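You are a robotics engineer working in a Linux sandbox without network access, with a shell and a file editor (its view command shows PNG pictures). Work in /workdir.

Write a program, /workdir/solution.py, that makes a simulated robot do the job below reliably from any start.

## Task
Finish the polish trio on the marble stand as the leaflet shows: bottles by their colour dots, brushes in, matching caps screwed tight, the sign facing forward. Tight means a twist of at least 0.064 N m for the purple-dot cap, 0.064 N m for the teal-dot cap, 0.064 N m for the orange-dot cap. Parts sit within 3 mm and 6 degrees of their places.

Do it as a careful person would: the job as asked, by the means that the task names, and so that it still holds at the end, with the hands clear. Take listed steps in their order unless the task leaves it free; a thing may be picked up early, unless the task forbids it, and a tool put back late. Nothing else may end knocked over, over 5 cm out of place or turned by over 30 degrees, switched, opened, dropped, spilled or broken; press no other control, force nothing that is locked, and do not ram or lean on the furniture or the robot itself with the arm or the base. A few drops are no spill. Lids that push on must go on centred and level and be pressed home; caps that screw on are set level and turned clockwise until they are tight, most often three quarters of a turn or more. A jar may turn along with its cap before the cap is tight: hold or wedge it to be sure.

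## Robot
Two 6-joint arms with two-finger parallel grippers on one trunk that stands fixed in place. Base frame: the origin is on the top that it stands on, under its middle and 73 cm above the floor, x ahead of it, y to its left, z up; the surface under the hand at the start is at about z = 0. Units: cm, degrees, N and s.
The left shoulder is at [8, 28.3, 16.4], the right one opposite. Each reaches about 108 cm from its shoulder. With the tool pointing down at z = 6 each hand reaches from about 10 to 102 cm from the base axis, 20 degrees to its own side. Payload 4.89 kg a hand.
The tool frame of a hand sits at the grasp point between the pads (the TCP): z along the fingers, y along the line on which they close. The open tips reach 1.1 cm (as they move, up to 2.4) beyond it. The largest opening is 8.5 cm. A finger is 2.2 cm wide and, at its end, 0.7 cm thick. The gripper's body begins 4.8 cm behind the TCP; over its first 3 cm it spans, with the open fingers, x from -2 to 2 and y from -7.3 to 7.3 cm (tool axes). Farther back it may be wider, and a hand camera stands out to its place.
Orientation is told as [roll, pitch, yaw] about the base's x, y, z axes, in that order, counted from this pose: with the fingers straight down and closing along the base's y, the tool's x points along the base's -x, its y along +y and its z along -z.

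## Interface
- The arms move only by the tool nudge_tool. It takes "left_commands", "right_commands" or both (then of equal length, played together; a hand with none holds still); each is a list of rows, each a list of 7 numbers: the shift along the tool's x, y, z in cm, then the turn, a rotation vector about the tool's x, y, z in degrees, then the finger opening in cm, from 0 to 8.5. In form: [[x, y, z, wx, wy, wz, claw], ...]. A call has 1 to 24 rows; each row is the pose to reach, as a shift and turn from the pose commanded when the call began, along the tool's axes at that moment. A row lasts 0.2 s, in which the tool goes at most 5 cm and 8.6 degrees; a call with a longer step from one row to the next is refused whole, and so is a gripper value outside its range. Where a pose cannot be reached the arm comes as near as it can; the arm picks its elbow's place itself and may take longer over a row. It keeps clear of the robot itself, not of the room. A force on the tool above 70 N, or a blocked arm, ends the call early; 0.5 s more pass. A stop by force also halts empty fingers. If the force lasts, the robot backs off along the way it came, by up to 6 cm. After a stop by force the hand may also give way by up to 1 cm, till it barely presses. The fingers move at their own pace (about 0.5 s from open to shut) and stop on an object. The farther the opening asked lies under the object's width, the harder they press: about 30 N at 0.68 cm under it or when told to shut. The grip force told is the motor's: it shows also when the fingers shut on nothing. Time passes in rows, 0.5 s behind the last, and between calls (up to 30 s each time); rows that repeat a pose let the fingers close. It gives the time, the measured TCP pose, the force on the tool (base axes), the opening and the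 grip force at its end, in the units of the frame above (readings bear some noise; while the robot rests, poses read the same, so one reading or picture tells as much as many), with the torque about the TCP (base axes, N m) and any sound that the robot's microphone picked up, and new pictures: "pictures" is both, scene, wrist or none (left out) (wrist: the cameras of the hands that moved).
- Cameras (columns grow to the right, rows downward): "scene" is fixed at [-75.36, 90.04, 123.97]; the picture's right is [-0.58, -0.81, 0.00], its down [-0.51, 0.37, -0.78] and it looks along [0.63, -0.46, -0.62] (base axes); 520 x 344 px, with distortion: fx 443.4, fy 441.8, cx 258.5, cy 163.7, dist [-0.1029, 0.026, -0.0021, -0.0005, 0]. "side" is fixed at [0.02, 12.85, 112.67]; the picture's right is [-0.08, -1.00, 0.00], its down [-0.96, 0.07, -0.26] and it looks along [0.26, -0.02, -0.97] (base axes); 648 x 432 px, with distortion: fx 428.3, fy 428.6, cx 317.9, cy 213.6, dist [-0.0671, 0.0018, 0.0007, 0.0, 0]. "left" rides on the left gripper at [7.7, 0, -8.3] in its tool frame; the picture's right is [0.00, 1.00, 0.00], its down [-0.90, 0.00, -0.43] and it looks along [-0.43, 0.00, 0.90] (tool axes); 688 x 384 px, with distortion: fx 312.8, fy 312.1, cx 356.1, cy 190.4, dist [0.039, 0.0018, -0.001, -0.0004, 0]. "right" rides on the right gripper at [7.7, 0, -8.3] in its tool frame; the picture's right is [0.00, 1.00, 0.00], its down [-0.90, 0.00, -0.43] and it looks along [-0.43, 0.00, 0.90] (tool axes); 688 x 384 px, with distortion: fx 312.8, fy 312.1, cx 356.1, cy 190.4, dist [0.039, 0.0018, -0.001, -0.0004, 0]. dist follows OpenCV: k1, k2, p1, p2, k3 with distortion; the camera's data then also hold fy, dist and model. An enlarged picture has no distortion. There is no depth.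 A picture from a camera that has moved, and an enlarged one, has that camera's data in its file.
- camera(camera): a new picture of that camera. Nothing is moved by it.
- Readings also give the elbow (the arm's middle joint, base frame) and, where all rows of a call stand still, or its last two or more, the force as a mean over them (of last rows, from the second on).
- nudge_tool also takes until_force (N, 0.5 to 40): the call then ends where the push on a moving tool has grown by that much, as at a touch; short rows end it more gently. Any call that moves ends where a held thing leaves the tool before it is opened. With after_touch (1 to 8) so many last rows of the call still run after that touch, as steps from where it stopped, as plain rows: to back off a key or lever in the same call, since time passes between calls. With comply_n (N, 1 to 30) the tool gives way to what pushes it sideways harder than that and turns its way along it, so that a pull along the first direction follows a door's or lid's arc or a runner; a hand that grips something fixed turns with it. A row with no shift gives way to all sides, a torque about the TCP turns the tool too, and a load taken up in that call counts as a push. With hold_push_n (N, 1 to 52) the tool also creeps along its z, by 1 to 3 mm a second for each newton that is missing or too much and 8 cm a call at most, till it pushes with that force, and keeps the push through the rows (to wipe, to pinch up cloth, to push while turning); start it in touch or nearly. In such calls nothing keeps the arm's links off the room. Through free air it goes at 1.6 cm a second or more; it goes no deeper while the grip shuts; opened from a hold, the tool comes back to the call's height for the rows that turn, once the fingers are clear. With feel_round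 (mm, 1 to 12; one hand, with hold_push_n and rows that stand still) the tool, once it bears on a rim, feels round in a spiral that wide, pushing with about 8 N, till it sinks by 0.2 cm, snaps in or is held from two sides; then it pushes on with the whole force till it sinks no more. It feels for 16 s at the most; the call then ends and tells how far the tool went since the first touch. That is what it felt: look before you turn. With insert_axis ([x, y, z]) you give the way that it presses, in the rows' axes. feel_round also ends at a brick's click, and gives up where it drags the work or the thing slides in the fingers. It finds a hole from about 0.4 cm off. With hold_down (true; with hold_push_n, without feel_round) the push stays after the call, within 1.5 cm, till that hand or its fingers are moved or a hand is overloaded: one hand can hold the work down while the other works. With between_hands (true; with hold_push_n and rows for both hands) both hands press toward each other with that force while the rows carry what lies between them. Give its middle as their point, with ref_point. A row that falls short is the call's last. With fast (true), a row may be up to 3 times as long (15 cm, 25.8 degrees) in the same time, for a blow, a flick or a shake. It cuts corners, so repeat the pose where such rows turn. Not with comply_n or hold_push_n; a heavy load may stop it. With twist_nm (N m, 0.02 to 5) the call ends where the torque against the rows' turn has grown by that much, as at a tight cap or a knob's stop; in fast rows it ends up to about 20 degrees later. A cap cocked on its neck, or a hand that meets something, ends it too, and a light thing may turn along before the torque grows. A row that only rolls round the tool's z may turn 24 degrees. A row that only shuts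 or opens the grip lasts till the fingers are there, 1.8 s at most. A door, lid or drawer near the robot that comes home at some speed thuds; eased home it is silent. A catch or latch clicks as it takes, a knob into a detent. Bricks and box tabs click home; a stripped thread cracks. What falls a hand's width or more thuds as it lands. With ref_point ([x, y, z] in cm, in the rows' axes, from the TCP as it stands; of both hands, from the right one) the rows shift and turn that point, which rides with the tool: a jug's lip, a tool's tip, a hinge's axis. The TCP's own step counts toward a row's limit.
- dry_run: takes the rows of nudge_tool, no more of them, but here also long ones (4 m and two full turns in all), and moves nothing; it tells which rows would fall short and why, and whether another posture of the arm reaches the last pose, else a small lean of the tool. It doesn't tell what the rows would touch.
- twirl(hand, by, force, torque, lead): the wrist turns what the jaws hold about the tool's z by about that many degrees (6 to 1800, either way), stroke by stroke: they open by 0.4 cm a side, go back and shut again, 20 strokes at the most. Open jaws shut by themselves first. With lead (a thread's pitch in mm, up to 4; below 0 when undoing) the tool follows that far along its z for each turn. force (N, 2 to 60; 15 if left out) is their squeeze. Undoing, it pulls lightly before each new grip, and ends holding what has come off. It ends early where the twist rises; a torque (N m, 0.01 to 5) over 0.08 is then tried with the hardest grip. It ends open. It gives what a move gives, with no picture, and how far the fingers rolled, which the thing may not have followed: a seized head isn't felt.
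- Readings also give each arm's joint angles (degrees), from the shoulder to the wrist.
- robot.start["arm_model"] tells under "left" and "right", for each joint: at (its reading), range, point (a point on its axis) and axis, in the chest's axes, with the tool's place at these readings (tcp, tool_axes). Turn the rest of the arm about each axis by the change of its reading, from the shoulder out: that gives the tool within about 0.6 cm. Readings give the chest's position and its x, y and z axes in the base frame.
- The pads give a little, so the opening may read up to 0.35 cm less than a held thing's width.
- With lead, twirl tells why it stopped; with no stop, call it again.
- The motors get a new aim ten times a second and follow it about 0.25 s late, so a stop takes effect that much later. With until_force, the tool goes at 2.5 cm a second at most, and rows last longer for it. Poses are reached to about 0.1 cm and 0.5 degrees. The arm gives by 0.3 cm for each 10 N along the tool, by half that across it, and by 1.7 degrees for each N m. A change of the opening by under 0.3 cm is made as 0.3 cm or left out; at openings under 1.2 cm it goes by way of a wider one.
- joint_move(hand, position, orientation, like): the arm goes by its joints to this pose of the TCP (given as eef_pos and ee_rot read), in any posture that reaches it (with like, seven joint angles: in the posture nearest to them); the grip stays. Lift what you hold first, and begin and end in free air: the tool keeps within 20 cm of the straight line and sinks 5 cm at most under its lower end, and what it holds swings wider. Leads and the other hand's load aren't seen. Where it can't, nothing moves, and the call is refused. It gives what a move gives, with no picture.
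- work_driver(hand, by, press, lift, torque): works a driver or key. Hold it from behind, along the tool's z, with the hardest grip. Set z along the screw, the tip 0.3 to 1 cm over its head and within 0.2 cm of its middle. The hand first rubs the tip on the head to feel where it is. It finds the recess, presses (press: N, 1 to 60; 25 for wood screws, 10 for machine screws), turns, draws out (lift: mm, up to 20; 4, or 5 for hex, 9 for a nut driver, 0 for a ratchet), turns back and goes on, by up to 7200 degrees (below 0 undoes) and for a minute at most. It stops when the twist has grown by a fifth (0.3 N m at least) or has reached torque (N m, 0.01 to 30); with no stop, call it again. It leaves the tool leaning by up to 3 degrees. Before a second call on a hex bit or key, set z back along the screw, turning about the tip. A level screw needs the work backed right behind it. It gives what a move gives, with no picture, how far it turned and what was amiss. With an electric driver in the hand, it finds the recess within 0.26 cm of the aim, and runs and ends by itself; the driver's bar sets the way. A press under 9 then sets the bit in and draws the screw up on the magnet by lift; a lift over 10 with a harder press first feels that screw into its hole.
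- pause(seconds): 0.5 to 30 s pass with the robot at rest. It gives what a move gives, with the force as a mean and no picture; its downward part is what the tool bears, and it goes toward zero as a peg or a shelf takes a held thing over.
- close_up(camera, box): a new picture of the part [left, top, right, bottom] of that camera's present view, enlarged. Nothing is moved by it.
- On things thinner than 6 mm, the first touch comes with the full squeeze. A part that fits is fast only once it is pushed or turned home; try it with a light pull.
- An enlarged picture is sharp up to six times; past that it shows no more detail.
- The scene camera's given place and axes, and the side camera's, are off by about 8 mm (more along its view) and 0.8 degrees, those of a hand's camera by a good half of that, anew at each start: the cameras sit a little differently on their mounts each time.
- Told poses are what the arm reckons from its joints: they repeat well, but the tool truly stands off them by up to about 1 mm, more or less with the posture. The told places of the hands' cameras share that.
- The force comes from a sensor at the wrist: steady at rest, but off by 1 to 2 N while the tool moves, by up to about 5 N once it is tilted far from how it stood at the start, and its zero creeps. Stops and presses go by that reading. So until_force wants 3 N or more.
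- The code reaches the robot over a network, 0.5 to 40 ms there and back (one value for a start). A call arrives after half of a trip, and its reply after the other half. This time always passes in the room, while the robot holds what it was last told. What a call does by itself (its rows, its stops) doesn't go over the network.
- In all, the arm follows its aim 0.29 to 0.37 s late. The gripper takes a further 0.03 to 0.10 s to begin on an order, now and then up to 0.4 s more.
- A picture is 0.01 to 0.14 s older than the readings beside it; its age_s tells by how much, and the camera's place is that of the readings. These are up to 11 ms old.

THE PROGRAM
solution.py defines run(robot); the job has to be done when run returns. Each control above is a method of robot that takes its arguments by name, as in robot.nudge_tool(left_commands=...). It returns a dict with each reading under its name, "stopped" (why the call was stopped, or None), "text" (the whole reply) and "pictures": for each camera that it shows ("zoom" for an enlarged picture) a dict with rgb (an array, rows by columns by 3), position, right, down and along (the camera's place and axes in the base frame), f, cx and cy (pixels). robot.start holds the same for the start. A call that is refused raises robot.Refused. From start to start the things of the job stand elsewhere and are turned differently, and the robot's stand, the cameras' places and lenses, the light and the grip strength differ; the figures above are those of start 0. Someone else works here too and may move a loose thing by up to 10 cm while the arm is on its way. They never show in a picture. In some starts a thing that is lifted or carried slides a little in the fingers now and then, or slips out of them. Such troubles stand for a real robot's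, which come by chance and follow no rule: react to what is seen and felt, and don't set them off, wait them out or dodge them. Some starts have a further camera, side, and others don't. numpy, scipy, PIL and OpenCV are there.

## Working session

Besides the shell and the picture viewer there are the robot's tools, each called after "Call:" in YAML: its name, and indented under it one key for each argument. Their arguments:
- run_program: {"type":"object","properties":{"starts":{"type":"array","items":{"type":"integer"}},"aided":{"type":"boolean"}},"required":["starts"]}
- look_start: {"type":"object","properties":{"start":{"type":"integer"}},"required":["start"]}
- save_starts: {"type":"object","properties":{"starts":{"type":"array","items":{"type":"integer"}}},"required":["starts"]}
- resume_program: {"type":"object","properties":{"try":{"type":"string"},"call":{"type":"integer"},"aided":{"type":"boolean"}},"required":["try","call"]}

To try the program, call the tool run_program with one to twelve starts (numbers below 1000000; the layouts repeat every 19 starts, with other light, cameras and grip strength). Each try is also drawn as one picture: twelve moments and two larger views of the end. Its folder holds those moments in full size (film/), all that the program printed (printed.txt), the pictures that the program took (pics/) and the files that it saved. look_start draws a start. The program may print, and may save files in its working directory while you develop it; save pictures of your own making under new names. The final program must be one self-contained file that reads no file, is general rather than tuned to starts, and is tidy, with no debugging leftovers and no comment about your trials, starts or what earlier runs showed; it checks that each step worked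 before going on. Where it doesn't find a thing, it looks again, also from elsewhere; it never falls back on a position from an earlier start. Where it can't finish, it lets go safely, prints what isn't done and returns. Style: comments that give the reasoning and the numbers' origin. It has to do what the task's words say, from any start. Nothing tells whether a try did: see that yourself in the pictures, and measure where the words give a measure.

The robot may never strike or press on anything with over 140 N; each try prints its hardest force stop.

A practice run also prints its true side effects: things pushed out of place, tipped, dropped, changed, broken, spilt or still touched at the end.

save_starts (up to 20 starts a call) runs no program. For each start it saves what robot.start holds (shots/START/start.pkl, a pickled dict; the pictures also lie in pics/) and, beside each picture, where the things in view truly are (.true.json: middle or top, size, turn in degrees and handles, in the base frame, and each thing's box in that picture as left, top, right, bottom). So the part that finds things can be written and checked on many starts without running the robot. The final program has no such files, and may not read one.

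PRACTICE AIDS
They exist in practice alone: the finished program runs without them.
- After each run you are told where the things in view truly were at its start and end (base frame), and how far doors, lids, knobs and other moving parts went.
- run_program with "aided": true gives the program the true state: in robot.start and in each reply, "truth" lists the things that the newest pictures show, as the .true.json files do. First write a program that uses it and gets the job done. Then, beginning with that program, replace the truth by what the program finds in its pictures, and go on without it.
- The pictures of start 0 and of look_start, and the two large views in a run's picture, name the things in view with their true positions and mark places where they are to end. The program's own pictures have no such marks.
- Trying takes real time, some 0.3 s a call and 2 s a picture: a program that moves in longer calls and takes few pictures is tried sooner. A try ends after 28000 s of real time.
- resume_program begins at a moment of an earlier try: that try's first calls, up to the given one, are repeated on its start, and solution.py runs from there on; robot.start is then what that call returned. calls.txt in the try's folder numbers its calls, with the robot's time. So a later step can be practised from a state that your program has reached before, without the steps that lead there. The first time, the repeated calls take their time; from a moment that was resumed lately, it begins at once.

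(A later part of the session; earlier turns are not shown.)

```bash
cd /workdir; cat dev/src/00_head* dev/src/05_dims* dev/src/10_geometry* dev/src/20_arm*
```

```text
"""Finish the polish trio."""
import copy
import itertools
from collections import namedtuple
from functools import partial

import cv2
import numpy as np
from scipy import ndimage
from scipy.optimize import least_squares
from scipy.spatial.transform import Rotation

# ---------------------------------------------------------------------------------------------
# The things of the job, measured in the robot's pictures (cm). A part's frame has its origin in
# the middle of its underside and z up its axis. The stand's frame lies on the table under its
# middle, x toward its back.
# ---------------------------------------------------------------------------------------------
COLOURS = ("purple", "teal", "orange")
STAND_HALF = np.array([4.4, 9.5, 1.4])
DOT_X, DOT_PITCH, DOT_RADIUS = -3.58, 5.6, 0.55
POCKET_X, SLOT_X, FLOOR_Z = -1.0, 2.9, 1.4
BOARD_HALF = np.array([10.0, 7.5, 0.3])  # both the brush rack and the sign's holder stand on one
RACK_X, RACK_HALF, RACK_PITCH, RACK_BRUSH_Z = 5.0, np.array([1.6, 6.8, 2.9]), 4.2, 1.4
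HOLDER_X, HOLDER_HALF = 7.0, np.array([1.6, 6.9, 1.3])


# ---------------------------------------------------------------------------------------------
# Geometry. A pose is a 4 x 4 matrix; stacks of poses are handled at once.
# ---------------------------------------------------------------------------------------------
X, Y, Z = np.eye(3)
TOOL_DOWN = np.diag([-1.0, 1.0, -1.0])  # the tool's axes at roll = pitch = yaw = 0


def unit(v):
    return v / np.linalg.norm(v, axis=-1, keepdims=True)


def turn(axis, degrees):
    return Rotation.from_rotvec(np.multiply.outer(np.radians(degrees), axis)).as_matrix()


def pose(place=(0, 0, 0), axes=np.eye(3)):
    place, axes = np.asarray(place, float), np.asarray(axes, float)
    out = np.zeros(np.broadcast_shapes(place.shape[:-1], axes.shape[:-2]) + (4, 4))
    out[..., :3, :3], out[..., :3, 3], out[..., 3, 3] = axes, place, 1
    return out


def shifted(at, by):
    """The pose moved by a vector of the base frame."""
    return pose(at[..., :3, 3] + by, at[..., :3, :3])


def placed(at, points):
    """Points given in the frame of a pose, in the frame that the pose is given in."""
    return points @ np.swapaxes(at[..., :3, :3], -1, -2) + at[..., None, :3, 3]


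def gap(a, b):
    """Distance (cm) and angle (degrees) between two poses."""
    cosine = (np.sum(a[..., :3, :3] * b[..., :3, :3], axis=(-1, -2)) - 1) / 2
    return (np.linalg.norm(a[..., :3, 3] - b[..., :3, 3], axis=-1),
            np.degrees(np.arccos(np.clip(cosine, -1, 1))))


def between(a, b, shares):
    """Poses on the straight way from a to b."""
    swing = Rotation.from_matrix(a[:3, :3].T @ b[:3, :3]).as_rotvec()
    return pose(a[:3, 3] + np.outer(shares, b[:3, 3] - a[:3, 3]),
                a[:3, :3] @ Rotation.from_rotvec(np.outer(shares, swing)).as_matrix())


def heading(v):
    return np.degrees(np.arctan2(v[..., 1], v[..., 0]))


def tilt(at):
    """Degrees between the pose's z axis and straight up."""
    return np.degrees(np.arccos(np.clip(at[..., 2, 2], -1, 1)))


def lean(tool):
    """Degrees between the fingers and straight down."""
    return 180 - tilt(tool)


def grid(xs, ys, zs):
    return np.stack(np.meshgrid(xs, ys, zs, indexing="ij"), -1).reshape(-1, 3).astype(float)


def balls(centres, radius):
    """Rows of x, y, z, radius: the form in which the robot and its load meet obstacles."""
    centres = np.asarray(centres, float)
    return np.concatenate([centres, np.full(centres.shape[:-1] + (1,), radius)], -1)


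def rod(a, b, radius, count):
    return balls(np.linspace(a, b, count, axis=-2), radius)


def corners(at, half, radius=0.0):
    return balls(placed(at, grid(*[[-1, 1]] * 3) * half), radius)


def box_distance(points, at, half):
    """From points to a box, given by the pose of its middle and its half sizes; < 0 inside."""
    over = np.abs((points - at[:3, 3]) @ at[:3, :3]) - half
    outside = np.linalg.norm(np.maximum(over, 0), axis=-1)
    return np.where(outside > 0, outside, over.max(-1))


def box_blocks(eye, points, at, half):
    """Whether a box is in the way from the eye to the points."""
    origin, rays = (eye - at[:3, 3]) @ at[:3, :3], (points - eye) @ at[:3, :3] + 1e-9
    near, far = (-half - origin) / rays, (half - origin) / rays
    enter, leave = np.minimum(near, far).max(-1), np.maximum(near, far).min(-1)
    return np.maximum(enter, 0) < np.minimum(leave, 1)


def ball_gap(a, b):
    """The least gap between two sets of balls."""
    ca, cb = a[..., :3], b[..., :3]
    squares = ((ca ** 2).sum(-1)[..., None] + (cb ** 2).sum(-1)[..., None, :]
               - 2 * ca @ np.swapaxes(cb, -1, -2))
    return (np.sqrt(np.maximum(squares, 0)) - a[..., 3:] - b[..., None, :, 3]).min((-1, -2))


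# ---------------------------------------------------------------------------------------------
# The arms: kinematics and bulk. Lengths and ranges follow from robot.start["arm_model"].
# ---------------------------------------------------------------------------------------------
SIDE = {"left": 1, "right": -1}
OTHER = {"left": "right", "right": "left"}
UPPER_ARM, FOREARM, WRIST_LINK, TOOL_LENGTH, WRIST_INSET = 42.5, 39.2, 10.0, 24.2, 13.4
# The joint ranges less a few degrees, and short of the stretched elbow and the straight wrist,
# where a small move of the tool would need a large one of the joints.
JOINT_LOW = np.array([-160, -90, 15, -60, 18, -171])
JOINT_HIGH = np.array([160, 105, 160, 267, 162, 171])
# The idle arm stands tall, its shoulder turned back, so the other one reaches all of the table.
PARK_JOINTS = np.array([45.0, 0, 42, 87, 135, 45])
OPEN = 8.5
CAMERA_PLACE, CAMERA_SLANT = np.array([7.7, 0, -8.3]), 25.5  # in the tool's frame, as told


def arm_root(hand):
    return np.array([6.0, 42.0 * SIDE[hand], 16.4])


def pan_axes(hand, pan):
    """Level unit vectors: along the arm, and across it toward the robot's middle."""
    out = np.concatenate([np.cos(pan), -SIDE[hand] * np.sin(pan), 0 * pan], -1)
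    return out, -SIDE[hand] * np.cross(Z, out)


def forward(hand, joints):
    """For rows of joint angles: tool poses, and balls round the upper and the lower links."""
    pan, lift, bend, pitch, swing, roll = np.radians(np.atleast_2d(joints)).T[..., None]
    out, inward = pan_axes(hand, pan)
    root = arm_root(hand) + 0 * out
    elbow = root + 0.7 * inward + UPPER_ARM * (np.sin(lift) * out + np.cos(lift) * Z)
    wrist = elbow + FOREARM * (np.sin(lift + bend) * out + np.cos(lift + bend) * Z)
    corner = wrist + (WRIST_INSET - 0.7) * inward
    link = np.cos(lift + bend - pitch) * out - np.sin(lift + bend - pitch) * Z
    tool_z = np.cos(swing) * inward + SIDE[hand] * np.sin(swing) * np.cross(link, inward)
    tool_x = SIDE[hand] * np.sin(roll) * np.cross(tool_z, link) - np.cos(roll) * link
    knuckle = corner + WRIST_LINK * link
    tool = pose(knuckle + TOOL_LENGTH * tool_z,
                np.stack([tool_x, np.cross(tool_z, tool_x), tool_z], -1))
    upper = np.concatenate([  # radii of the housings and tubes as the cameras show them
        rod(root - 16 * Z, root - 16 * Z, 7.4, 1), rod(root - 10 * Z, root + 2 * Z, 6.2, 4),
        rod(root + 4 * inward, root + 15.8 * inward, 6.2, 4),
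        rod(root + 13.8 * inward, elbow + 13.1 * inward, 5.0, 11)], 1)
    lower = np.concatenate([
        rod(elbow + 2 * inward, elbow + 14 * inward, 5.8, 3), rod(elbow, wrist, 4.0, 10),
        rod(wrist - 2 * inward, corner, 4.2, 4), rod(corner, corner + 11 * link, 4.2, 4),
        rod(knuckle - 2 * tool_z, knuckle + 9 * tool_z, 4.2, 4)], 1)
    return tool, upper, lower


def inverse(hand, tools):
    """Joint angles for tool poses in the start's posture (elbow up); NaN where out of range."""
    tools = np.reshape(tools, (-1, 4, 4))
    tool_x, tool_z = tools[:, :3, 0], tools[:, :3, 2]
    knuckle = tools[:, :3, 3] - TOOL_LENGTH * tool_z - arm_root(hand)
    with np.errstate(invalid="ignore", divide="ignore"):
        pan = (-SIDE[hand] * np.arctan2(knuckle[:, 1], knuckle[:, 0])
               - np.arcsin(WRIST_INSET / np.maximum(np.hypot(*knuckle[:, :2].T), 1e-6)))
        out, inward = pan_axes(hand, pan[:, None])
        swing = np.arccos(np.sum(tool_z * inward, 1))
        slope = np.arctan2(-np.sum(tool_z * out, 1), -tool_z[:, 2])
        link = np.cos(slope)[:, None] * out - np.sin(slope)[:, None] * Z
        wrist = knuckle - WRIST_LINK * link
        reach, rise = np.sum(wrist * out, 1), wrist[:, 2]
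        bend = np.arccos((reach ** 2 + rise ** 2 - UPPER_ARM ** 2 - FOREARM ** 2)
                         / (2 * UPPER_ARM * FOREARM))
        lift = np.arctan2(reach, rise) - np.arctan2(FOREARM * np.sin(bend),
                                                    UPPER_ARM + FOREARM * np.cos(bend))
        roll = np.arctan2(SIDE[hand] * np.sum(tool_x * np.cross(tool_z, link), 1),
                          -np.sum(tool_x * link, 1))
        joints = np.degrees(np.stack([pan, lift, bend, lift + bend - slope, swing, roll], 1))
        # The knuckle has to stay 8 cm ahead of the pan axis, or the pan joint whips round.
        good = (((joints > JOINT_LOW) & (joints < JOINT_HIGH)).all(1)
                & (np.sum(knuckle * out, 1) > 8))
    joints[~good] = np.nan
    return joints


def tip_reach(opening):
    """How far the finger tips lie beyond the TCP: they swing on links of 5.75 cm."""
    return np.sqrt(5.75 ** 2 - (opening / 2 - 0.57) ** 2) - 3.3


def finger_bulk(opening):
    """Balls round each finger in the tool's frame; the pads' edges are exact points."""
    half, tip = opening / 2, tip_reach(opening)
    knee = np.array([0, 5.0 + 0.2 * opening, -7.6 - 0.2 * (opening - 3)])
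    finger = np.concatenate([
        balls(grid(np.linspace(-1.1, 1.1, 5), [half, half + 0.75], [tip]), 0),
        balls(grid([-1.1, 1.1], [half, half + 0.75], tip - np.arange(0.6, 3.8, 0.6)), 0),
        balls(grid([-0.75, 0, 0.75], [half + 1.4], tip - np.arange(0.6, 3.8, 1.0)), 0),
        balls(grid([-1, 0, 1], [half + 1.0], [tip - 4.5]), 0.9),
        balls(grid([-0.4, 0.4], [half + 2.4], [tip - 5.1]), 0.9),
        rod([0, half + 2.4, tip - 5.1], knee + [0, 0.4, 0], 1.2, 4)[1:]])
    return finger, finger * [1, -1, 1, 1]


def hand_bulk(opening):
    return np.concatenate([
        *finger_bulk(opening),
        balls(grid([0], [-2.2, 0, 2.2], [-7.0]), 2.4),  # palm
        rod([0, 0, -11.0], [0, 0, -13.5], 4.3, 2),  # body
        balls(grid([-4.3], [0], [-9.9, -11.6]), 2.3),  # the box on its back
        balls([[8.5, 0, -10.6]], 2.8), balls([[5.5, 0, -12.2]], 1.3)])  # camera and strut
```

```bash
cd /workdir; cat dev/src/30_room* dev/src/40_rig* dev/src/50_view* 
```

```text
# ---------------------------------------------------------------------------------------------
# The room. The robot keeps clear of itself only, so every move is checked against this model.
# ---------------------------------------------------------------------------------------------
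# The mast of the robot's head, measured in pictures: foot, leaning pole and head, and a bracket.
MAST = np.concatenate([rod([0, 0, 1], [0, 0, 4], 5.0, 2), rod([0, 0, 9], [-13, 0, 76], 2.4, 24),
                       balls([[-12, 0, 86]], 12)])
MAST_BRACKET = (pose([-2.4, 0, 9.1]), np.array([9.8, 2.8, 1.7]))
FEET = np.concatenate([MAST[:1], balls([arm_root(hand) * [1, 1, 0] for hand in SIDE], 7.4)])
LINK_MARGIN = 1.2  # the links are modelled less exactly than the fingers
SELF_MARGIN = 1.3  # the robot itself halts about 1 cm short of its own body
CELL = 0.25  # the maps of the table: cell size, first cell, and cell centres
MAP_CORNER = np.array([-6.0, -56.0])
MAP = grid(np.arange(-6, 54, CELL), np.arange(-56, 56, CELL), [0]).reshape(240, 448, 3)
NO_CLUTTER = np.full(MAP.shape[:2], 99.0)
CLUTTER_HEIGHT = 2.3  # the tallest loose things of the other job near the parts


def map_value(layer, points):
    cells = np.moveaxis((points[..., :2] - MAP_CORNER) / CELL, -1, 0)
    return ndimage.map_coordinates(layer, cells, order=1, mode="nearest")


class Room:
    """Named boxes (pose of the middle, half sizes), the table, and low clutter on it."""

    def __init__(self):
        self.boxes = {"bracket": MAST_BRACKET,
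                      # Until the table has been seen, all that may stand on it is one block.
                      "unseen": (pose([54, 0, 0]), np.array([30, 150, 14])),
                      "leaflets": (pose([75, 0, 0]), np.array([25, 150, 27])),
                      "wall": (pose([0, -73, 0]), np.array([150, 20, 150]))}
        self.clutter = NO_CLUTTER  # a map of the level distance to the nearest clutter

    def furnish(self, stand):
        """The stand and what lies round it: the leaflets' feet are 13 cm or more behind its
        middle and they lean back by 30 degrees; the window sill is 38 cm behind it and the
        wall 60 cm to its right."""
        x, y = stand[:2, 3]
        slope = pose([x + 13, 0, 0], turn(Y, 30))
        self.boxes.update(
            stand=(stand @ pose(Z * STAND_HALF[2]), STAND_HALF),
            leaflets=(slope @ pose([15, 0, 16]), np.array([15, 150, 16])),
            window=(pose([x + 58, 0, 0]), np.array([20, 150, 150])),
            wall=(pose([0, y - 80, 0]), np.array([150, 20, 150])))

    def near(self, point, reach, skip=()):
        return [box for name, box in self.boxes.items()
                if name not in skip and box_distance(point, *box) < reach]

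    def distance(self, points, skip=(), table=True):
        """From points to the nearest thing; past 8 cm it may be told too large."""
        level, above = map_value(self.clutter, points), points[..., 2] - CLUTTER_HEIGHT
        least = np.where(level > 0, np.hypot(level, np.maximum(above, 0)), above)
        if table:
            least = np.minimum(least, points[..., 2])
        low, high = points.reshape(-1, 3).min(0), points.reshape(-1, 3).max(0)
        for box in self.near((low + high) / 2, np.linalg.norm(high - low) / 2 + 8, skip):
            least = np.minimum(least, box_distance(points, *box))
        return least

    def space(self, points, skip):
        """From points to the nearest thing that stands on the table, the robot's feet too."""
        return np.minimum(self.distance(points, skip, table=False),
                          ball_gap(balls(points[..., None, :], 0), FEET))

    def support(self, point):
        """The height of what a small thing at this place stands on."""
        return max([0] + [at[2, 3] + half[2] for name, (at, half) in self.boxes.items()
                          if name in ("rack board", "sign board", "stand")
                          and box_distance(np.r_[point[:2], at[2, 3]], at, half) < 0])

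    def ball_gap(self, bulk, skip=(), table=True):
        return (self.distance(bulk[..., :3], skip, table) - bulk[..., 3]).min(-1)


def carried(tools, bulk):
    """Balls of the tool's frame in the base frame, for each tool pose."""
    centres = placed(tools, bulk[:, :3])
    return np.concatenate([centres, np.broadcast_to(bulk[:, 3:], centres[..., :1].shape)], -1)


def arm_bulk(hand, joints, opening):
    tool, upper, lower = forward(hand, joints)
    return np.concatenate([upper, lower, carried(tool, hand_bulk(opening))], 1)[0]


# ---------------------------------------------------------------------------------------------
# Moving.
# ---------------------------------------------------------------------------------------------
class Setback(Exception):
    """A step did not work out. The caller looks again and tries anew."""


ROW_CM, ROW_DEGREES, MAX_ROWS = 4.2, 7.6, 24  # a little under the limits of nudge_tool
TRAVEL_MARGIN = 1.5
LOOSE_HEIGHT = 5.9  # of a bottle on a board; someone may have put one anywhere, so travel above it
EMPTY = np.zeros((0, 4))


class Rig:
    """The two arms. One works while the other is parked."""

    def __init__(self, robot, room):
        self.robot, self.room, self.state = robot, room, robot.start
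        self.asked = {hand: OPEN for hand in SIDE}  # the finger openings last asked for
        self.load = {hand: EMPTY for hand in SIDE}  # balls round what is held
        self.active = None
        self.random = np.random.default_rng(0)

    def call(self, control, **arguments):
        try:
            return getattr(self.robot, control)(**arguments)
        except self.robot.Refused as refusal:
            raise Setback(f"{control} was refused: {refusal}") from refusal

    def act(self, control, **arguments):
        """Calls a control that moves the robot. Returns why it stopped early, or None."""
        self.state = self.call(control, **arguments)
        return self.state["stopped"]

    def tool(self, hand):
        axes = Rotation.from_euler("xyz", self.state[hand + "_ee_rot"], degrees=True).as_matrix()
        return pose(self.state[hand + "_eef_pos"], axes @ TOOL_DOWN)

    def joints(self, hand):
        return np.delete(self.state[hand + "_joint angles"], 2)  # the third is a dummy

    def width(self, hand):
        return self.state[hand + "_width"]

    def clearance(self, hand, joints, opening, load=EMPTY, skip=(), other=None):
        """For rows of joint angles, the room that is left (cm); -9 for rows out of reach.
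        The other arm counts as parked unless its joints are given."""
        joints = np.atleast_2d(joints)
        result = np.full(len(joints), -9.0)
        idle = arm_bulk(OTHER[hand], PARK_JOINTS if other is None else other, OPEN)
        body = np.concatenate([idle[idle[:, 3] > 1], MAST])
        bulk = np.concatenate([hand_bulk(opening), load])
        reachable = np.flatnonzero(np.isfinite(joints[:, 0]))
        for first in range(0, len(reachable), 200):
            rows = reachable[first:first + 200]
            tool, upper, lower = forward(hand, joints[rows])
            gripper = carried(tool, bulk)
            links = np.concatenate([upper[:, 8:], lower], 1)  # all but the foot and shoulder
            result[rows] = np.min([
                self.room.ball_gap(gripper, skip),
                self.room.ball_gap(links, skip) - LINK_MARGIN,
                ball_gap(np.concatenate([gripper, links], 1), body) - SELF_MARGIN,
                ball_gap(np.concatenate([gripper, lower[:, 11:]], 1), upper) - SELF_MARGIN,
                ball_gap(gripper, lower[:, :15]) - SELF_MARGIN], 0)
        return result

    def play(self, hand, poses, **guards):
        """Runs the tool through the poses. Returns why it stopped early, or None."""
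        for first in range(0, len(poses), MAX_ROWS):
            steps = np.linalg.inv(self.tool(hand)) @ poses[first:first + MAX_ROWS]
            turns = Rotation.from_matrix(steps[:, :3, :3]).as_rotvec(degrees=True)
            rows = np.c_[steps[:, :3, 3], turns, np.full(len(steps), self.asked[hand])]
            if self.act("nudge_tool", **{hand + "_commands": rows.tolist()}, **guards):
                return self.state["stopped"]
        return None

    def line(self, hand, goal, step=2.0, **guards):
        """Straight to the goal, in rows of at most step cm."""
        start = self.tool(hand)
        cm, degrees = gap(start, goal)
        count = int(max(cm / step, degrees / ROW_DEGREES)) + 1
        return self.play(hand, between(start, goal, np.arange(1, count + 1) / count), **guards)

    def settle(self, hand, goal, cm=0.04, degrees=0.25):
        """Takes out the servo's rest error: rows count from the commanded pose, so a row made
        from the measured one adds just what is missing."""
        for _ in range(3):
            off, turned = gap(self.tool(hand), goal)
            if off < cm and turned < degrees:
                return
            self.line(hand, goal)

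    def fingers(self, hand, opening):
        self.asked[hand] = float(np.clip(opening, 0, OPEN))
        self.play(hand, np.stack([self.tool(hand)] * 2))

    def route(self, hand, start, goal, opening, load, skip=(), other=None):
        """Joint angles along a free way from start to goal, or None. Tries the straight way in
        joint space, then detours, which keep the tool's slope so that a bottle stays upright."""
        bulk = np.concatenate([hand_bulk(opening), load])

        def room_along(way):
            lowest = (carried(forward(hand, way)[0], bulk) @ [0, 0, 1, -1]).min(1)
            return np.minimum(self.clearance(hand, way, opening, load, skip, other),
                              lowest - LOOSE_HEIGHT)

        ends = room_along([start, goal])
        for attempt in range(400):
            shares = [[], [0.5], [0, 1], [0.2, 0.8]][min(attempt, 1 + attempt % 3)]
            stops = start + np.outer(shares, goal - start)
            swerve = self.random.normal(size=(len(stops), 6)) * (4 + attempt / 10)
            swerve *= [1, 1, 1, 0, 0, 2 * (attempt > 40)]
            swerve[:, 1] -= 3 + attempt / 40  # leaning back lifts the hand
            swerve[:, 3] = swerve[:, 1] + swerve[:, 2]
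            corners = np.vstack([start, stops + swerve, goal])
            way = np.vstack([np.linspace(a, b, int(np.abs(b - a).max() / 1.5) + 2)
                             for a, b in zip(corners, corners[1:])])
            tools = forward(hand, way)[0]
            # The margin grows from what the ends allow, by 2 mm for each cm away from them.
            needed = np.min([np.full(len(way), TRAVEL_MARGIN)] + [
                ends[i] - 0.15 + 0.2 * gap(tools, tools[-i])[0] for i in (0, 1)], 0)
            inner = np.abs(way - start).max(1) > 8
            if (np.isfinite(inverse(hand, tools[inner])).all()
                    and (room_along(way[::6]) > needed[::6]).all()
                    and (room_along(way) > needed).all()):
                return way
        return None

    def travel(self, hand, goal):
        """Through free air to a tool pose."""
        self.take_turn(hand)
        joints = inverse(hand, goal)[0]
        if not np.isfinite(joints).all():
            raise Setback("out of reach")
        way = self.route(hand, self.joints(hand), joints, self.width(hand), self.load[hand],
                         other=self.joints(OTHER[hand]))
        if way is None:
            raise Setback("no free way")
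        tools = forward(hand, way)[0]
        cm, degrees = gap(tools[:-1], tools[1:])
        # Rows are counted along the way, and the first and last are short, to start softly.
        spent = np.r_[0, np.cumsum(np.maximum(cm / ROW_CM, degrees / ROW_DEGREES) + 1e-9)]
        count = int(spent[-1]) + 1
        marks = spent[-1] * np.r_[0.3, np.arange(1, count), count - 0.3, count] / count
        rows = np.stack([np.interp(marks, spent, column) for column in way.T], 1)
        stopped = self.play(hand, forward(hand, rows)[0])
        if stopped or gap(self.tool(hand), goal)[0] > 1.0:
            raise Setback(f"the arm did not arrive: {stopped}")

    def take_turn(self, hand):
        if self.active != hand:
            self.park()
            self.active = hand

    def park(self):
        if self.active:
            self.travel(self.active, forward(self.active, PARK_JOINTS)[0][0])
            self.active = None

    def rise(self):
        """The hands may start close to the leaflets: first straight up past their top edges."""
        for hand in SIDE:
            tool = self.tool(hand)
            self.line(hand, shifted(tool, Z * max(0, 36 - tool[2, 3])), ROW_CM)
        for hand in SIDE:
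            self.active = hand
            self.park()


# ---------------------------------------------------------------------------------------------
# Pictures. Only the hands' cameras are used: they come close and can be calibrated on the spot.
# ---------------------------------------------------------------------------------------------
def ramp(value, low, high):
    return np.clip((value - low) / (high - low), 0, 1).astype(np.float32)


class Eye:
    """What is learnt about a hand's camera: how it sits on its mount, and its colour cast."""

    def __init__(self):
        self.error = pose()
        self.white = np.ones(3)

    def balance(self, views):
        """Most of what a wide view shows is the grey table."""
        rgb = np.concatenate([view.rgb[::4, ::4].reshape(-1, 3) for view in views]).astype(float)
        rgb = rgb[(rgb.min(1) > 70) & (rgb.max(1) < 235)]
        self.white = np.median(rgb / rgb.mean(1, keepdims=True), 0)


class View:
    """A picture without distortion, its camera, and the layers that are made from it."""

    def __init__(self, picture, eye):
        self.eye, self.rgb, self.layers = eye, picture["rgb"], {}
        self.told = pose(picture["position"],
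                         np.stack([picture[axis] for axis in ("right", "down", "along")], 1))
        self.focal = np.array([picture["f"], picture.get("fy", picture["f"])])
        self.centre = np.array([picture["cx"], picture["cy"]])
        self.open = np.zeros(self.rgb.shape[:2], np.uint8)  # 1 where nothing known is in the way
        self.open[4:-4, 4:-4] = 1
        self.boxes = []  # known things that may hide some of what the picture was taken for
        if "dist" in picture:
            lens = np.vstack([np.c_[np.diag(self.focal), self.centre], Z])
            self.rgb, self.open = (cv2.undistort(image, lens, np.asarray(picture["dist"], float))
                                   for image in (self.rgb, self.open))

    @property
    def camera(self):
        return self.told @ self.eye.error

    def local(self, points):
        camera = self.camera
        return (points - camera[:3, 3]) @ camera[:3, :3]

    def project(self, points):
        local = self.local(points)
        return self.centre + self.focal * local[..., :2] / np.maximum(local[..., 2:], 0.5)

    def on_level(self, pixels, z):
        """Where the rays through the pixels meet the height z."""
        camera = self.camera
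        rays = np.c_[(pixels - self.centre) / self.focal, np.ones(len(pixels))] @ camera[:3, :3].T
        return camera[:3, 3] + rays * (z - camera[2, 3]) / rays[:, 2:]

    def cover(self, mask, bulk):
        """Clears the mask where the convex hull of some balls shows."""
        depth = self.local(bulk[:, :3])[:, 2]
        ahead = depth > bulk[:, 3] + 0.5
        if ahead.any():
            rim = turn(Z, np.arange(0, 360, 30))[:, :, 0] @ self.camera[:3, :3].T
            points = (bulk[ahead, None, :3] + 1.1 * bulk[ahead, None, 3:] * rim).reshape(-1, 3)
            hull = cv2.convexHull(self.project(points).round().astype(np.int32))
            cv2.fillConvexPoly(mask, hull, 0)

    def cover_robot(self, tool, opening, links):
        """The robot's black fingers and feet must not pass for caps."""
        for finger in finger_bulk(opening):
            self.cover(self.open, carried(tool, finger + [0, 0, 0, 0.15]))
        for ball in np.concatenate([links, MAST]):
            self.cover(self.open, ball[None])
        self.cover(self.open, corners(*MAST_BRACKET))

    def layer(self, name):
        """How much each pixel looks like a kind of surface: 0 or less is not at all, 1 fully."""
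        if name not in self.layers:
            rgb = cv2.GaussianBlur((self.rgb / self.eye.white).astype(np.float32), (0, 0), 0.7)
            red, green, blue = np.moveaxis(rgb / (rgb.sum(2, keepdims=True) + 25), 2, 0)
            # Brightness counts against the picture's lighter parts, as the exposure is automatic.
            light = np.log((rgb.max(2) + 4) / np.percentile(rgb[::4, ::4].max(2), 80))
            # A paint's share of red, green or blue leads by about 0.25; wood lies between grey
            # and orange.
            layer = {
                "purple": lambda: 4 * np.minimum(blue - green, 3 * (red - green)),
                "teal": lambda: 5 * (np.minimum(green, blue) - red),
                "orange": lambda: 5 * np.minimum(red - 1.75 * green + 0.75 * blue, red - blue),
                "wood": lambda: 25 * np.min([green - blue, 2 * (red - green),
                                             0.1 + 2 * green - red - blue], 0) - 0.75,
                "gaudy": lambda: 12 * np.ptp([red, green, blue], axis=0) - 1,
                "dark": lambda: -light / 2 - 0.25,
                "light": lambda: light / 2 + 1,
                "any": lambda: np.log(rgb + 10),
            }[name]()
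            self.layers[name] = (np.minimum(layer, 1) if name in COLOURS else layer).astype("f4")
        return self.layers[name]

    @staticmethod
    def sample(layer, pixels):
        rows = np.atleast_2d(pixels[..., 0]).shape
        values = cv2.remap(layer.astype("f4", copy=False), pixels.reshape(rows + (2,)).astype("f4"),
                           None, cv2.INTER_LINEAR)
        return values.reshape(pixels.shape[:-1] + layer.shape[2:])


def vote(views, name, points, masks=None):
    """A layer's mean at some points, over the views that have them in sight. Only where a thing
    really is do all the views agree. One view alone counts for less."""
    total = count = 0
    for view, mask in zip(views, masks or [view.open for view in views]):
        pixels = view.project(points)
        seen = view.sample(mask, pixels)
        total = total + seen * ramp(view.sample(view.layer(name), pixels), 0.1, 1)
        count = count + seen
    return total / np.maximum(count, 1.5)
```

```bash
cd /workdir; cat dev/src/55* dev/src/60* dev/src/65* dev/src/70* 
```

```text
# ---------------------------------------------------------------------------------------------
# The stand. Its three dots give its pose, and they are the target that calibrates the cameras.
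# ---------------------------------------------------------------------------------------------
DOTS = np.array([[DOT_X, y, 2 * STAND_HALF[2]] for y in (-DOT_PITCH, 0, DOT_PITCH)])


def spots(view, colour):
    """Pixels of the middles of all round blobs of a dot's size."""
    layer = view.layer(colour) * view.open
    # Cutting at half of the nearby peak finds the true rim of pale and strong dots alike.
    peak = cv2.dilate(layer, np.ones((int(view.focal[0] / 50) * 2 + 1,) * 2, np.uint8))
    labels = ndimage.label((layer > peak / 2) & (peak > 0.2))[0]
    found = []
    for label, box in enumerate(ndimage.find_objects(labels), 1):
        rows, columns = np.nonzero(ndimage.binary_fill_holes(labels[box] == label))
        pixels = np.c_[columns + box[1].start, rows + box[0].start]
        if len(pixels) > 12:
            # An even disc's points scatter by half its radius in every direction.
            scatter = np.cov(view.on_level(pixels, DOTS[0, 2])[:, :2].T)
            radii = 2 * np.sqrt(np.abs(np.linalg.eigvalsh(scatter))) / DOT_RADIUS
            if 0.65 < radii[0] and radii[1] < min(1.35, 1.25 * radii[0]):
                found.append(pixels.mean(0))
    return found


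def find_dots(view):
    """Three dots in a row, from the robot's right to its left: colours, pixels, the stand's
    pose. None if the view does not show them. The leaflet's drawn dots have another pitch."""
    best, least = None, 0.8  # a camera 2 cm off along its view scales the row by a tenth
    for pixels in itertools.product(*[spots(view, colour) for colour in COLOURS]):
        places = view.on_level(np.array(pixels), DOTS[0, 2])
        order = np.argsort(places[:, 1])
        stand = pose(places.mean(0), turn(Z, heading(places[order[2]] - places[order[0]]) - 90))
        stand = stand @ pose(-DOTS[1])
        misfit = np.abs(placed(stand, DOTS) - places[order]).max()
        if misfit < least:
            best, least = ([COLOURS[i] for i in order], np.array(pixels)[order], stand), misfit
    return best


def calibrate(eye, sightings):
    """Fits the camera's seat on its mount and the stand's pose to (view, dot pixels) pairs from
    several sides. Returns the stand's pose and the largest misfit in cm."""
    def stand_at(values):
        return pose(values[6:9], turn(Z, values[9]))

    def misfits(values):
        eye.error = pose(values[:3], Rotation.from_rotvec(values[3:6], degrees=True).as_matrix())
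        dots = placed(stand_at(values), DOTS)
        return np.concatenate([(view.project(dots) - pixels) * view.local(dots)[:, 2:] / view.focal
                               for view, pixels in sightings]).ravel()

    # Weak priors: the mount is off by about 0.5 cm and 0.5 degrees, the table is at z = 0, and
    # a dot is measured to 0.02 cm.
    weights = 0.02 / np.array([0.7] * 6 + [np.inf, np.inf, 0.1, np.inf])
    view, pixels = sightings[0]
    guess = np.r_[np.zeros(6), view.on_level(pixels, DOTS[0, 2])[1] - DOTS[1], 0]
    values = least_squares(lambda v: np.r_[misfits(v), weights * v], guess,
                           loss="soft_l1", f_scale=0.04).x
    return stand_at(values), np.abs(misfits(values)).max()


# ---------------------------------------------------------------------------------------------
# The table as a whole, from wide views: the boards, and likely places of the parts.
# ---------------------------------------------------------------------------------------------
def find_boards(views):
    """Poses of the two wooden boards: rectangles of wood with no wood round them."""
    wood = vote(views, "wood", MAP + Z * 2 * BOARD_HALF[2])
    offsets = grid(*[np.arange(-56, 57) * CELL] * 2, [0]).reshape(113, 113, 3)
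    yaws, scores = np.arange(-90, 90, 1.5), []
    for yaw in yaws:
        beyond = (np.abs(offsets @ turn(Z, yaw)) - BOARD_HALF)[..., :2].max(-1)
        inside = ramp(-beyond, -CELL / 2, CELL / 2)
        border = ramp(-beyond, -1 - CELL / 2, -1 + CELL / 2) - inside
        scores.append(cv2.filter2D(wood, -1, inside / inside.sum() - border / border.sum(),
                                   borderType=cv2.BORDER_CONSTANT))
    best, which = np.max(scores, 0), np.argmax(scores, 0)
    boards = []
    for _ in range(2):
        cell = np.unravel_index(best.argmax(), best.shape)
        if best[cell] > 0.55:
            boards.append(pose(MAP[cell], turn(Z, yaws[which[cell]])))
            best[np.linalg.norm(MAP - MAP[cell], axis=-1) < 2 * BOARD_HALF[1] - 1] = 0
    return boards


def rack_evidence(views, board):
    """Three white plugs with wood between them, at the end of the board that x points to."""
    row = grid([RACK_X], np.arange(-2, 3) * RACK_PITCH / 2, [6.7])
    shifts = grid(*[np.arange(-0.6, 0.7, 0.2)] * 2, [0])
    wood = vote(views, "wood", placed(board, row + shifts[:, None]))
    return (wood[:, 1::2].mean(1) - wood[:, ::2].mean(1)).max()


def sign_evidence(views, sign):
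    """The dark print, in the views that look at the front of a sign with this pose."""
    front = [view for view in views if (view.camera[:3, 3] - sign[:3, 3]) @ sign[:3, 0] < -5]
    face = placed(sign, grid([0], np.arange(-5, 6), np.arange(3, 11.5)))
    return np.mean(vote(front, "dark", face))


def brush_homes(rack):
    return list(rack @ pose(grid([RACK_X], np.arange(-1, 2) * RACK_PITCH, [RACK_BRUSH_Z])))


def sign_homes(holder):
    return list(holder @ pose([HOLDER_X, 0, 2 * BOARD_HALF[2]], turn(Z, [0, 180])))


def blobs(views, layer, z, blur):
    """A map of how much spots of about that size (cm) stand out in a layer at the height z."""
    votes = vote(views, layer, MAP + z * Z)
    return (ndimage.gaussian_filter(votes, blur / CELL)
            - ndimage.gaussian_filter(votes, 3.5 * blur / CELL))


def clues(views, kind, colour):
    """Maps of the evidence for a loose part, each with the pose that the part would have about
    a cell. It may lie or stand on the table, a board or the stand."""
    def standing(middle):
        return pose(Z * (middle - kind.half[2]))

    if kind is BOTTLE:
        for z in (1.5, 2.4, 3.2, 4.2):
            yield blobs(views, colour, z, 0.7), standing(z)
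    if kind is CAP:
        for z in (1.0, 1.6, 3.8):
            yield blobs(views, "dark", z, 0.55), standing(z)
        for dot, z in itertools.product(COLOURS, (3.7, 4.3)):
            yield blobs(views, dot, z, 0.25), standing(z - 1.8)


def likely_poses(views, kind, colour, stand):
    """Rough poses that a loose part may have: clear ones first, and of those the ones near the
    stand, as the other job's coloured things lie further off."""
    best, poses = np.zeros(MAP.shape[:2]), pose(MAP)
    for evidence, at in clues(views, kind, colour):
        better = evidence > best
        best[better], poses[better] = evidence[better], shifted(at, MAP[better])
    peaks = (best == ndimage.maximum_filter(best, int(3.5 / CELL))) & (best > 0.15)
    far = np.linalg.norm(MAP[peaks] - stand[:3, 3], axis=1)
    return poses[peaks][np.argsort(far / 200 - np.minimum(best[peaks], 0.5))]


# ---------------------------------------------------------------------------------------------
# Exact poses. A part is a few convex pieces; its pose is moved till their outlines lie on the
# edges in all of its pictures.
# ---------------------------------------------------------------------------------------------
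# A piece: its corner points, the layer in which it stands out, and, for a flat one, the way it
# faces.
Piece = namedtuple("Piece", "points layer facing", defaults=[None])
ANY_MOTION = np.eye(6)  # columns: shifts along and turns about the base's axes
LEVEL_MOTION = ANY_MOTION[:, [0, 1, 2, 5]]


def rings(*sections):
    """Points round (height, half width, squareness) sections; a squareness of 2 is a circle."""
    ways = turn(Z, np.arange(0, 360, 9))[:, :, 0]
    return np.concatenate([half * ways / np.linalg.norm(ways, power, axis=1)[:, None] + z * Z
                           for z, half, power in sections])


def outline(view, at, piece, spacing):
    """Points along a piece's outline: in the base frame, as pixels, and outward pixel steps that
    are 1 cm long at the part."""
    points = placed(at, piece.points)
    sight = unit(view.camera[:3, 3] - points[0])
    if piece.facing is not None and sight @ at[:3, :3] @ piece.facing < 0.25:
        return None
    pixels = view.project(points)
    loop = cv2.convexHull(pixels.astype(np.float32), returnPoints=False)[:, 0]
    loop = np.r_[loop, loop[0]]
    sides = np.diff(pixels[loop], axis=0)
    scale = view.focal[0] / max(view.local(points.mean(0))[2], 3)
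    way = np.r_[0, np.cumsum(np.linalg.norm(sides, axis=1))] / scale
    marks = np.arange(way[-1] / 100, way[-1], spacing)
    on = np.stack([np.interp(marks, way, column) for column in points[loop].T], 1)
    outward = unit(sides[np.searchsorted(way, marks) - 1]) @ [[0, -scale], [scale, 0]]
    pixels = view.project(on)
    seen = view.sample(view.open, pixels) > 0.99
    for box, half in view.boxes:  # a little smaller than they are, as the part may touch them
        seen &= ~box_blocks(view.camera[:3, 3], on, box, half - 0.1)
    return (on[seen], pixels[seen], outward[seen]) if seen.any() else None


def steps(view, piece, pixels, outward, reach, count):
    """How much the layer falls across the outline, at count places from -reach to reach cm."""
    width = 4  # samples on either side of a place
    offsets = (np.arange(count + 2 * width - 1) - (count + 2 * width - 2) / 2) * 2 * reach / count
    profile = view.sample(view.layer(piece.layer),
                          pixels[:, None] + offsets[:, None] * outward[:, None])
    means = np.lib.stride_tricks.sliding_window_view(profile, width, axis=1).mean(-1)
    fall = means[:, :-width] - means[:, width:]
    return np.linalg.norm(fall, axis=2) if piece.layer == "any" else fall  # glass: any change


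def refine(views, pieces, at, reaches, motions=ANY_MOTION):
    """One round for each reach (cm): finds the edge near every outline point, and moves the pose
    onto those edges by robust least squares."""
    count = 21
    places = np.arange(count) - count // 2
    for reach in reaches:
        pivot = placed(at, pieces[0].points).mean(0)
        rows, misses, weights = [np.zeros((0, 6))], [[]], [[]]
        for view, piece in itertools.product(views, pieces):
            found = outline(view, at, piece, max(0.15, reach / 2))
            if found:
                points, pixels, outward = found
                fall = np.maximum(steps(view, piece, pixels, outward, reach, count), 0)
                favour = (fall * np.exp(-(places / count * 2) ** 2)) ** 3 + 1e-12
                favour *= np.abs(places - places[favour.argmax(1), None]) < 4
                misses.append(favour @ places / favour.sum(1) * 2 * reach / count)
                weights.append(np.minimum(fall.max(1), 0.5))
                normal = unit(outward)
                normal = np.c_[normal, -np.sum(normal * (pixels - view.centre) / view.focal, 1)]
                normal = normal @ view.camera[:3, :3].T
                rows.append(np.c_[normal, np.cross(points - pivot, normal)])
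        rows, misses, weights = np.vstack(rows) @ motions, np.hstack(misses), np.hstack(weights)
        move = np.zeros(motions.shape[1])
        for scale in reach * np.array([1, 0.5, 0.25, 0.25]):
            weighted = rows.T * weights / (1 + ((misses - rows @ move) / scale) ** 2) ** 2
            move = np.linalg.solve(weighted @ rows + 0.05 * np.eye(len(move)), weighted @ misses)
        move = motions @ move
        swing = Rotation.from_rotvec(move[3:]).as_matrix()
        at = pose(pivot + move[:3] + swing @ (at[:3, 3] - pivot), swing @ at[:3, :3])
    return at


def match(views, pieces, at, slack=0.1):
    """The share of the outlines that lies within slack (cm) of an edge."""
    shares = [[]]
    for view, piece in itertools.product(views, pieces):
        found = outline(view, at, piece, 0.15)
        if found:
            fall = steps(view, piece, *found[1:], slack, 7)
            shares.append(ramp(fall.max(1), 0.03, 0.2))
    shares = np.hstack(shares)
    return shares.sum() / max(len(shares), 20)


COARSE, FINE = (1.0, 0.8, 0.6, 0.5, 0.4), (0.4, 0.3, 0.25, 0.2, 0.15, 0.15)


def best_fit(views, pieces, guesses, motions=ANY_MOTION):
    """Refines all guesses roughly, and the best of them and the first guess itself finely. Glare
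    can pull a rough fit over, so each guess is also tried with its tilt kept."""
    rough = [refine(views, pieces[:1], at, COARSE, kept)
             for at in guesses for kept in (motions, LEVEL_MOTION)]
    rough.sort(key=lambda at: -match(views, pieces, at, 0.15))
    return max((refine(views, pieces, at, FINE, motions) for at in [guesses[0], *rough[:6]]),
               key=lambda at: match(views, pieces, at))


# ---------------------------------------------------------------------------------------------
# The parts: how they look, how they can be held, and where they belong.
# ---------------------------------------------------------------------------------------------
# A way to hold a part: the tool's possible axes in the part's frame, points that stand for the
# surface which the pads should cover, and the width between the pads.
Grip = namedtuple("Grip", "axes contact width")
# A sort of part: how many there are, its box, its pieces (the layer None is the part's own colour) and grips; the
# step in degrees after which it looks the same; its place in the stand's frame, for the middle
# pocket; how deep it goes in there, and how much of it the fingers have to leave bare for that;
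# how far the hand may lean meanwhile; and the least match of its outline, which lies between
# that of a real one and that of any look-alike.
Kind = namedtuple("Kind", "name count half pieces grips step seat entry bare seat_lean least_match")
ROUND, LEANS = 15, np.arange(-120, 121, 7.5)


def across(step, leans=LEANS, first=0):
    """Tool axes that close across a part's axis, from above or leaning."""
    azimuths = turn(Z, np.arange(first, 360, step))
    return (azimuths[:, None] @ turn(Y, leans) @ TOOL_DOWN).reshape(-1, 3, 3)


BOTTLE = Kind(
    "bottle", 3, np.array([1.45, 1.45, 2.65]),
    [Piece(rings((0.78, 0.85, 5.7), (1.6, 1.03, 5.7), (2.4, 1.15, 5.7), (3.52, 1.2, 4.1),
                 (3.8, 1.12, 3.9), (4.1, 0.45, 2)), None),  # the polish
     Piece(rings((0.08, 1.46, 8), (3.75, 1.42, 10), (4.1, 1.37, 5), (4.2, 0.65, 2)), "any"),
     Piece(rings((4.21, 0.39, 2)), "dark", Z)],  # the hole under the neck
    [Grip(across(90), grid(*[np.linspace(-1.1, 1.1, 6)] * 2, np.linspace(0.3, 3.9, 13)), 2.9)],
    90, np.array([POCKET_X, 0, FLOOR_Z]), 1.4, 1.4, 31, 0.68)
BRUSH = Kind(
    "brush", 3, np.array([0.5, 0.5, 2.94]),
    [Piece(rings((4.35, 0.5, 2), (5.88, 0.44, 2)), "any"),  # the plug
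     Piece(rings((5.88, 0.42, 2)), "light", Z),
     Piece(rings((0, 0.15, 2), (0.4, 0.22, 2), (1.3, 0.15, 2)), "dark")],  # the bristles
    [Grip(across(ROUND), np.linspace(4.7 * Z, 5.85 * Z, 12), 0.88)],
    ROUND, np.array([POCKET_X, 0, 2.4]), 4.3, 4.3, 61, 0.5)
# A cap is only put on from straight above, as it is screwed down in the same grip. One that lies
# against a wall can be taken by its ends.
CAP = Kind(
    "cap", 3, np.array([0.98, 0.98, 1.83]),
    [Piece(rings((0, 0.92, 2), (3.6, 0.94, 2), (3.66, 0.86, 2)), "dark"),
     Piece(rings((3.66, 0.83, 2)), "light", Z),  # the white ring round the dot
     Piece(rings((0.03, 0.62, 2)), "dark", -Z)],  # the bore
    [Grip(across(ROUND), np.linspace(0.2 * Z, 3.5 * Z, 23), 1.96),
     Grip(np.concatenate([turn(Z, np.arange(0, 360, ROUND)) @ turn(X, side) @ TOOL_DOWN
                          for side in (-90, 90)]), rings((1.83, 0.78, 2)), 3.66)],
    ROUND, np.array([POCKET_X, 0, 6.0]), 2.3, 0.8, 1, 0.62)
CAP_TIGHT_Z = 5.7  # of its rim, after about 490 degrees
SIGN = Kind(
    "sign", 1, np.array([0.15, 5.5, 5.75]),
    [Piece(grid([-0.15], [-5.5, 5.5], [0, 11.5]), "dark", -X),  # the print
     Piece(grid([-0.15, 0.15], [-5.5, 5.5], [11.5]), "any", Z)],  # the white top edge
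    [Grip(across(180, [0], 90), grid([0], np.linspace(-0.9, 0.9, 7), np.linspace(8.7, 11.3, 14)),
          0.3)],
    360, np.array([SLOT_X, 0, FLOOR_Z]), 1.4, 1.4, 1, 0.5)
LOAD_SLACK = 1.2  # cm of room round a carried part on top of the margin, as it may slide


class Part:
    """A part as it was last seen. A cap's colour is None until its dot has been seen."""

    def __init__(self, kind, colour, at):
        self.kind, self.colour, self.at = kind, colour, at
        self.hand = None  # the hand whose camera measured the pose
        self.tight = False
        self.setbacks = 0

    def __str__(self):
        return f"{self.colour} {self.kind.name}" if self.colour else self.kind.name

    @property
    def pieces(self):
        return [piece._replace(layer=piece.layer or self.colour) for piece in self.kind.pieces]

    @property
    def box(self):
        return self.at @ pose(Z * self.kind.half[2]), self.kind.half

    @property
    def middle(self):
        return self.box[0][:3, 3]

    @property
    def slotted(self):
        """Whether it stands in a hole or on a bottle, rather than loose on the table or a board."""
        return tilt(self.at) < 10 and (self.kind in (BRUSH, SIGN) or self.at[2, 3] > 1)

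    @property
    def points(self):
        """All over its box, in its own frame."""
        half = self.kind.half
        return grid(*[np.linspace(-h, h, int(h / 0.8) + 2) for h in half]) + Z * half[2]

    def load(self, grasp):
        """Balls round the part, in the frame of a tool that has this pose on it."""
        return balls(placed(np.linalg.inv(grasp), self.points), LOAD_SLACK)

    def guesses(self, views, floor):
        """Poses to start a fit from: as expected, standing there, and in all sorts of attitudes
        round the spot nearby at which most of the pictures show the part's surface."""
        if self.kind is SIGN:
            return [self.at]
        if self.kind is BRUSH:
            return list(shifted(self.at, grid(*[[0, -0.35, 0.35]] * 2, [0])))
        offsets = grid(*[np.arange(-8, 9) * 0.3] * 3).reshape(17, 17 * 17, 3)
        votes = vote(views, self.pieces[0].layer, self.middle + offsets).reshape(17, 17, 17)
        spot = self.middle + offsets.reshape(-1, 3)[ndimage.gaussian_filter(votes, 2).argmax()]
        standing = turn(Z, [0, 30, 60] if self.kind is BOTTLE else [0])
        fallen = turn(Z, np.arange(0, 360, 30))[:, None] @ turn(Y, [45, 90])
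        axes = np.concatenate([standing, fallen.reshape(-1, 3, 3), turn(Y, [180])])
        return [self.at, *pose(np.r_[self.middle[:2], floor], standing),
                *pose(spot, axes) @ pose(-Z * self.kind.half[2])]

    def fit(self, views, floor):
        """Takes the pose from close views. Returns how well the outlines match."""
        # A brush in a hole hangs straight from its flange; the short plug would not tell a tilt.
        hanging = self.kind is BRUSH and tilt(self.at) < 1
        at = best_fit(views, self.pieces, self.guesses(views, floor),
                      LEVEL_MOTION if hanging else ANY_MOTION)
        if self.kind is CAP:
            at = refine(views, self.pieces, self.read_cap(views, at), FINE[2:])
        if tilt(at) < 4:  # it stands; the fit's own tilt is uncertain by 2 degrees
            top = placed(at, 2 * Z[None] * self.kind.half)[0]
            at = pose(top - 2 * Z * self.kind.half, turn(Z, heading(at[:3, 0])))
            at = refine(views, self.pieces, at, FINE[3:], LEVEL_MOTION)
        if self.kind.step == ROUND:  # a round part's y axis is taken to be level
            side = unit(np.cross(Z, at[:3, 2]) + 1e-3 * Y)
            side = unit(side - (side @ at[:3, 2]) * at[:3, 2])
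            at = pose(at[:3, 3], np.stack([np.cross(side, at[:3, 2]), side, at[:3, 2]], 1))
        self.at = at
        return min(match(views, self.pieces, at), match(views, self.pieces[:1], at))

    def read_cap(self, views, at):
        """The cap's pose with the right end up; notes the dot's colour if it shows. An end that
        is seen and has no colour is the open one."""
        ends, marks = [at, at @ pose(2 * Z * CAP.half, turn(X, 180))], []
        for end in ends:
            dot = placed(end, rings((3.66, 0.3, 2), (3.66, 0.55, 2)))
            facing = [view for view in views
                      if unit(view.camera[:3, 3] - dot[0]) @ end[:3, 2] > 0.3]
            paints = [max([0] + [vote([view] * 2, colour, dot).mean() for view in facing])
                      for colour in COLOURS]
            if max(paints) > 0.2:
                self.colour = COLOURS[np.argmax(paints)]
                return end
            marks.append(len(facing))
        return ends[np.argmin(marks)]

    def stays(self, view):
        """Whether one more picture shows the part where it is believed to be."""
        across_sight = np.vstack([view.camera[:3, :2], np.zeros((3, 2))])
        seen = refine([view], self.pieces, self.at, FINE, across_sight)
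        return gap(seen, self.at)[0] < 0.2 and match([view], self.pieces, seen) > 0.5
```

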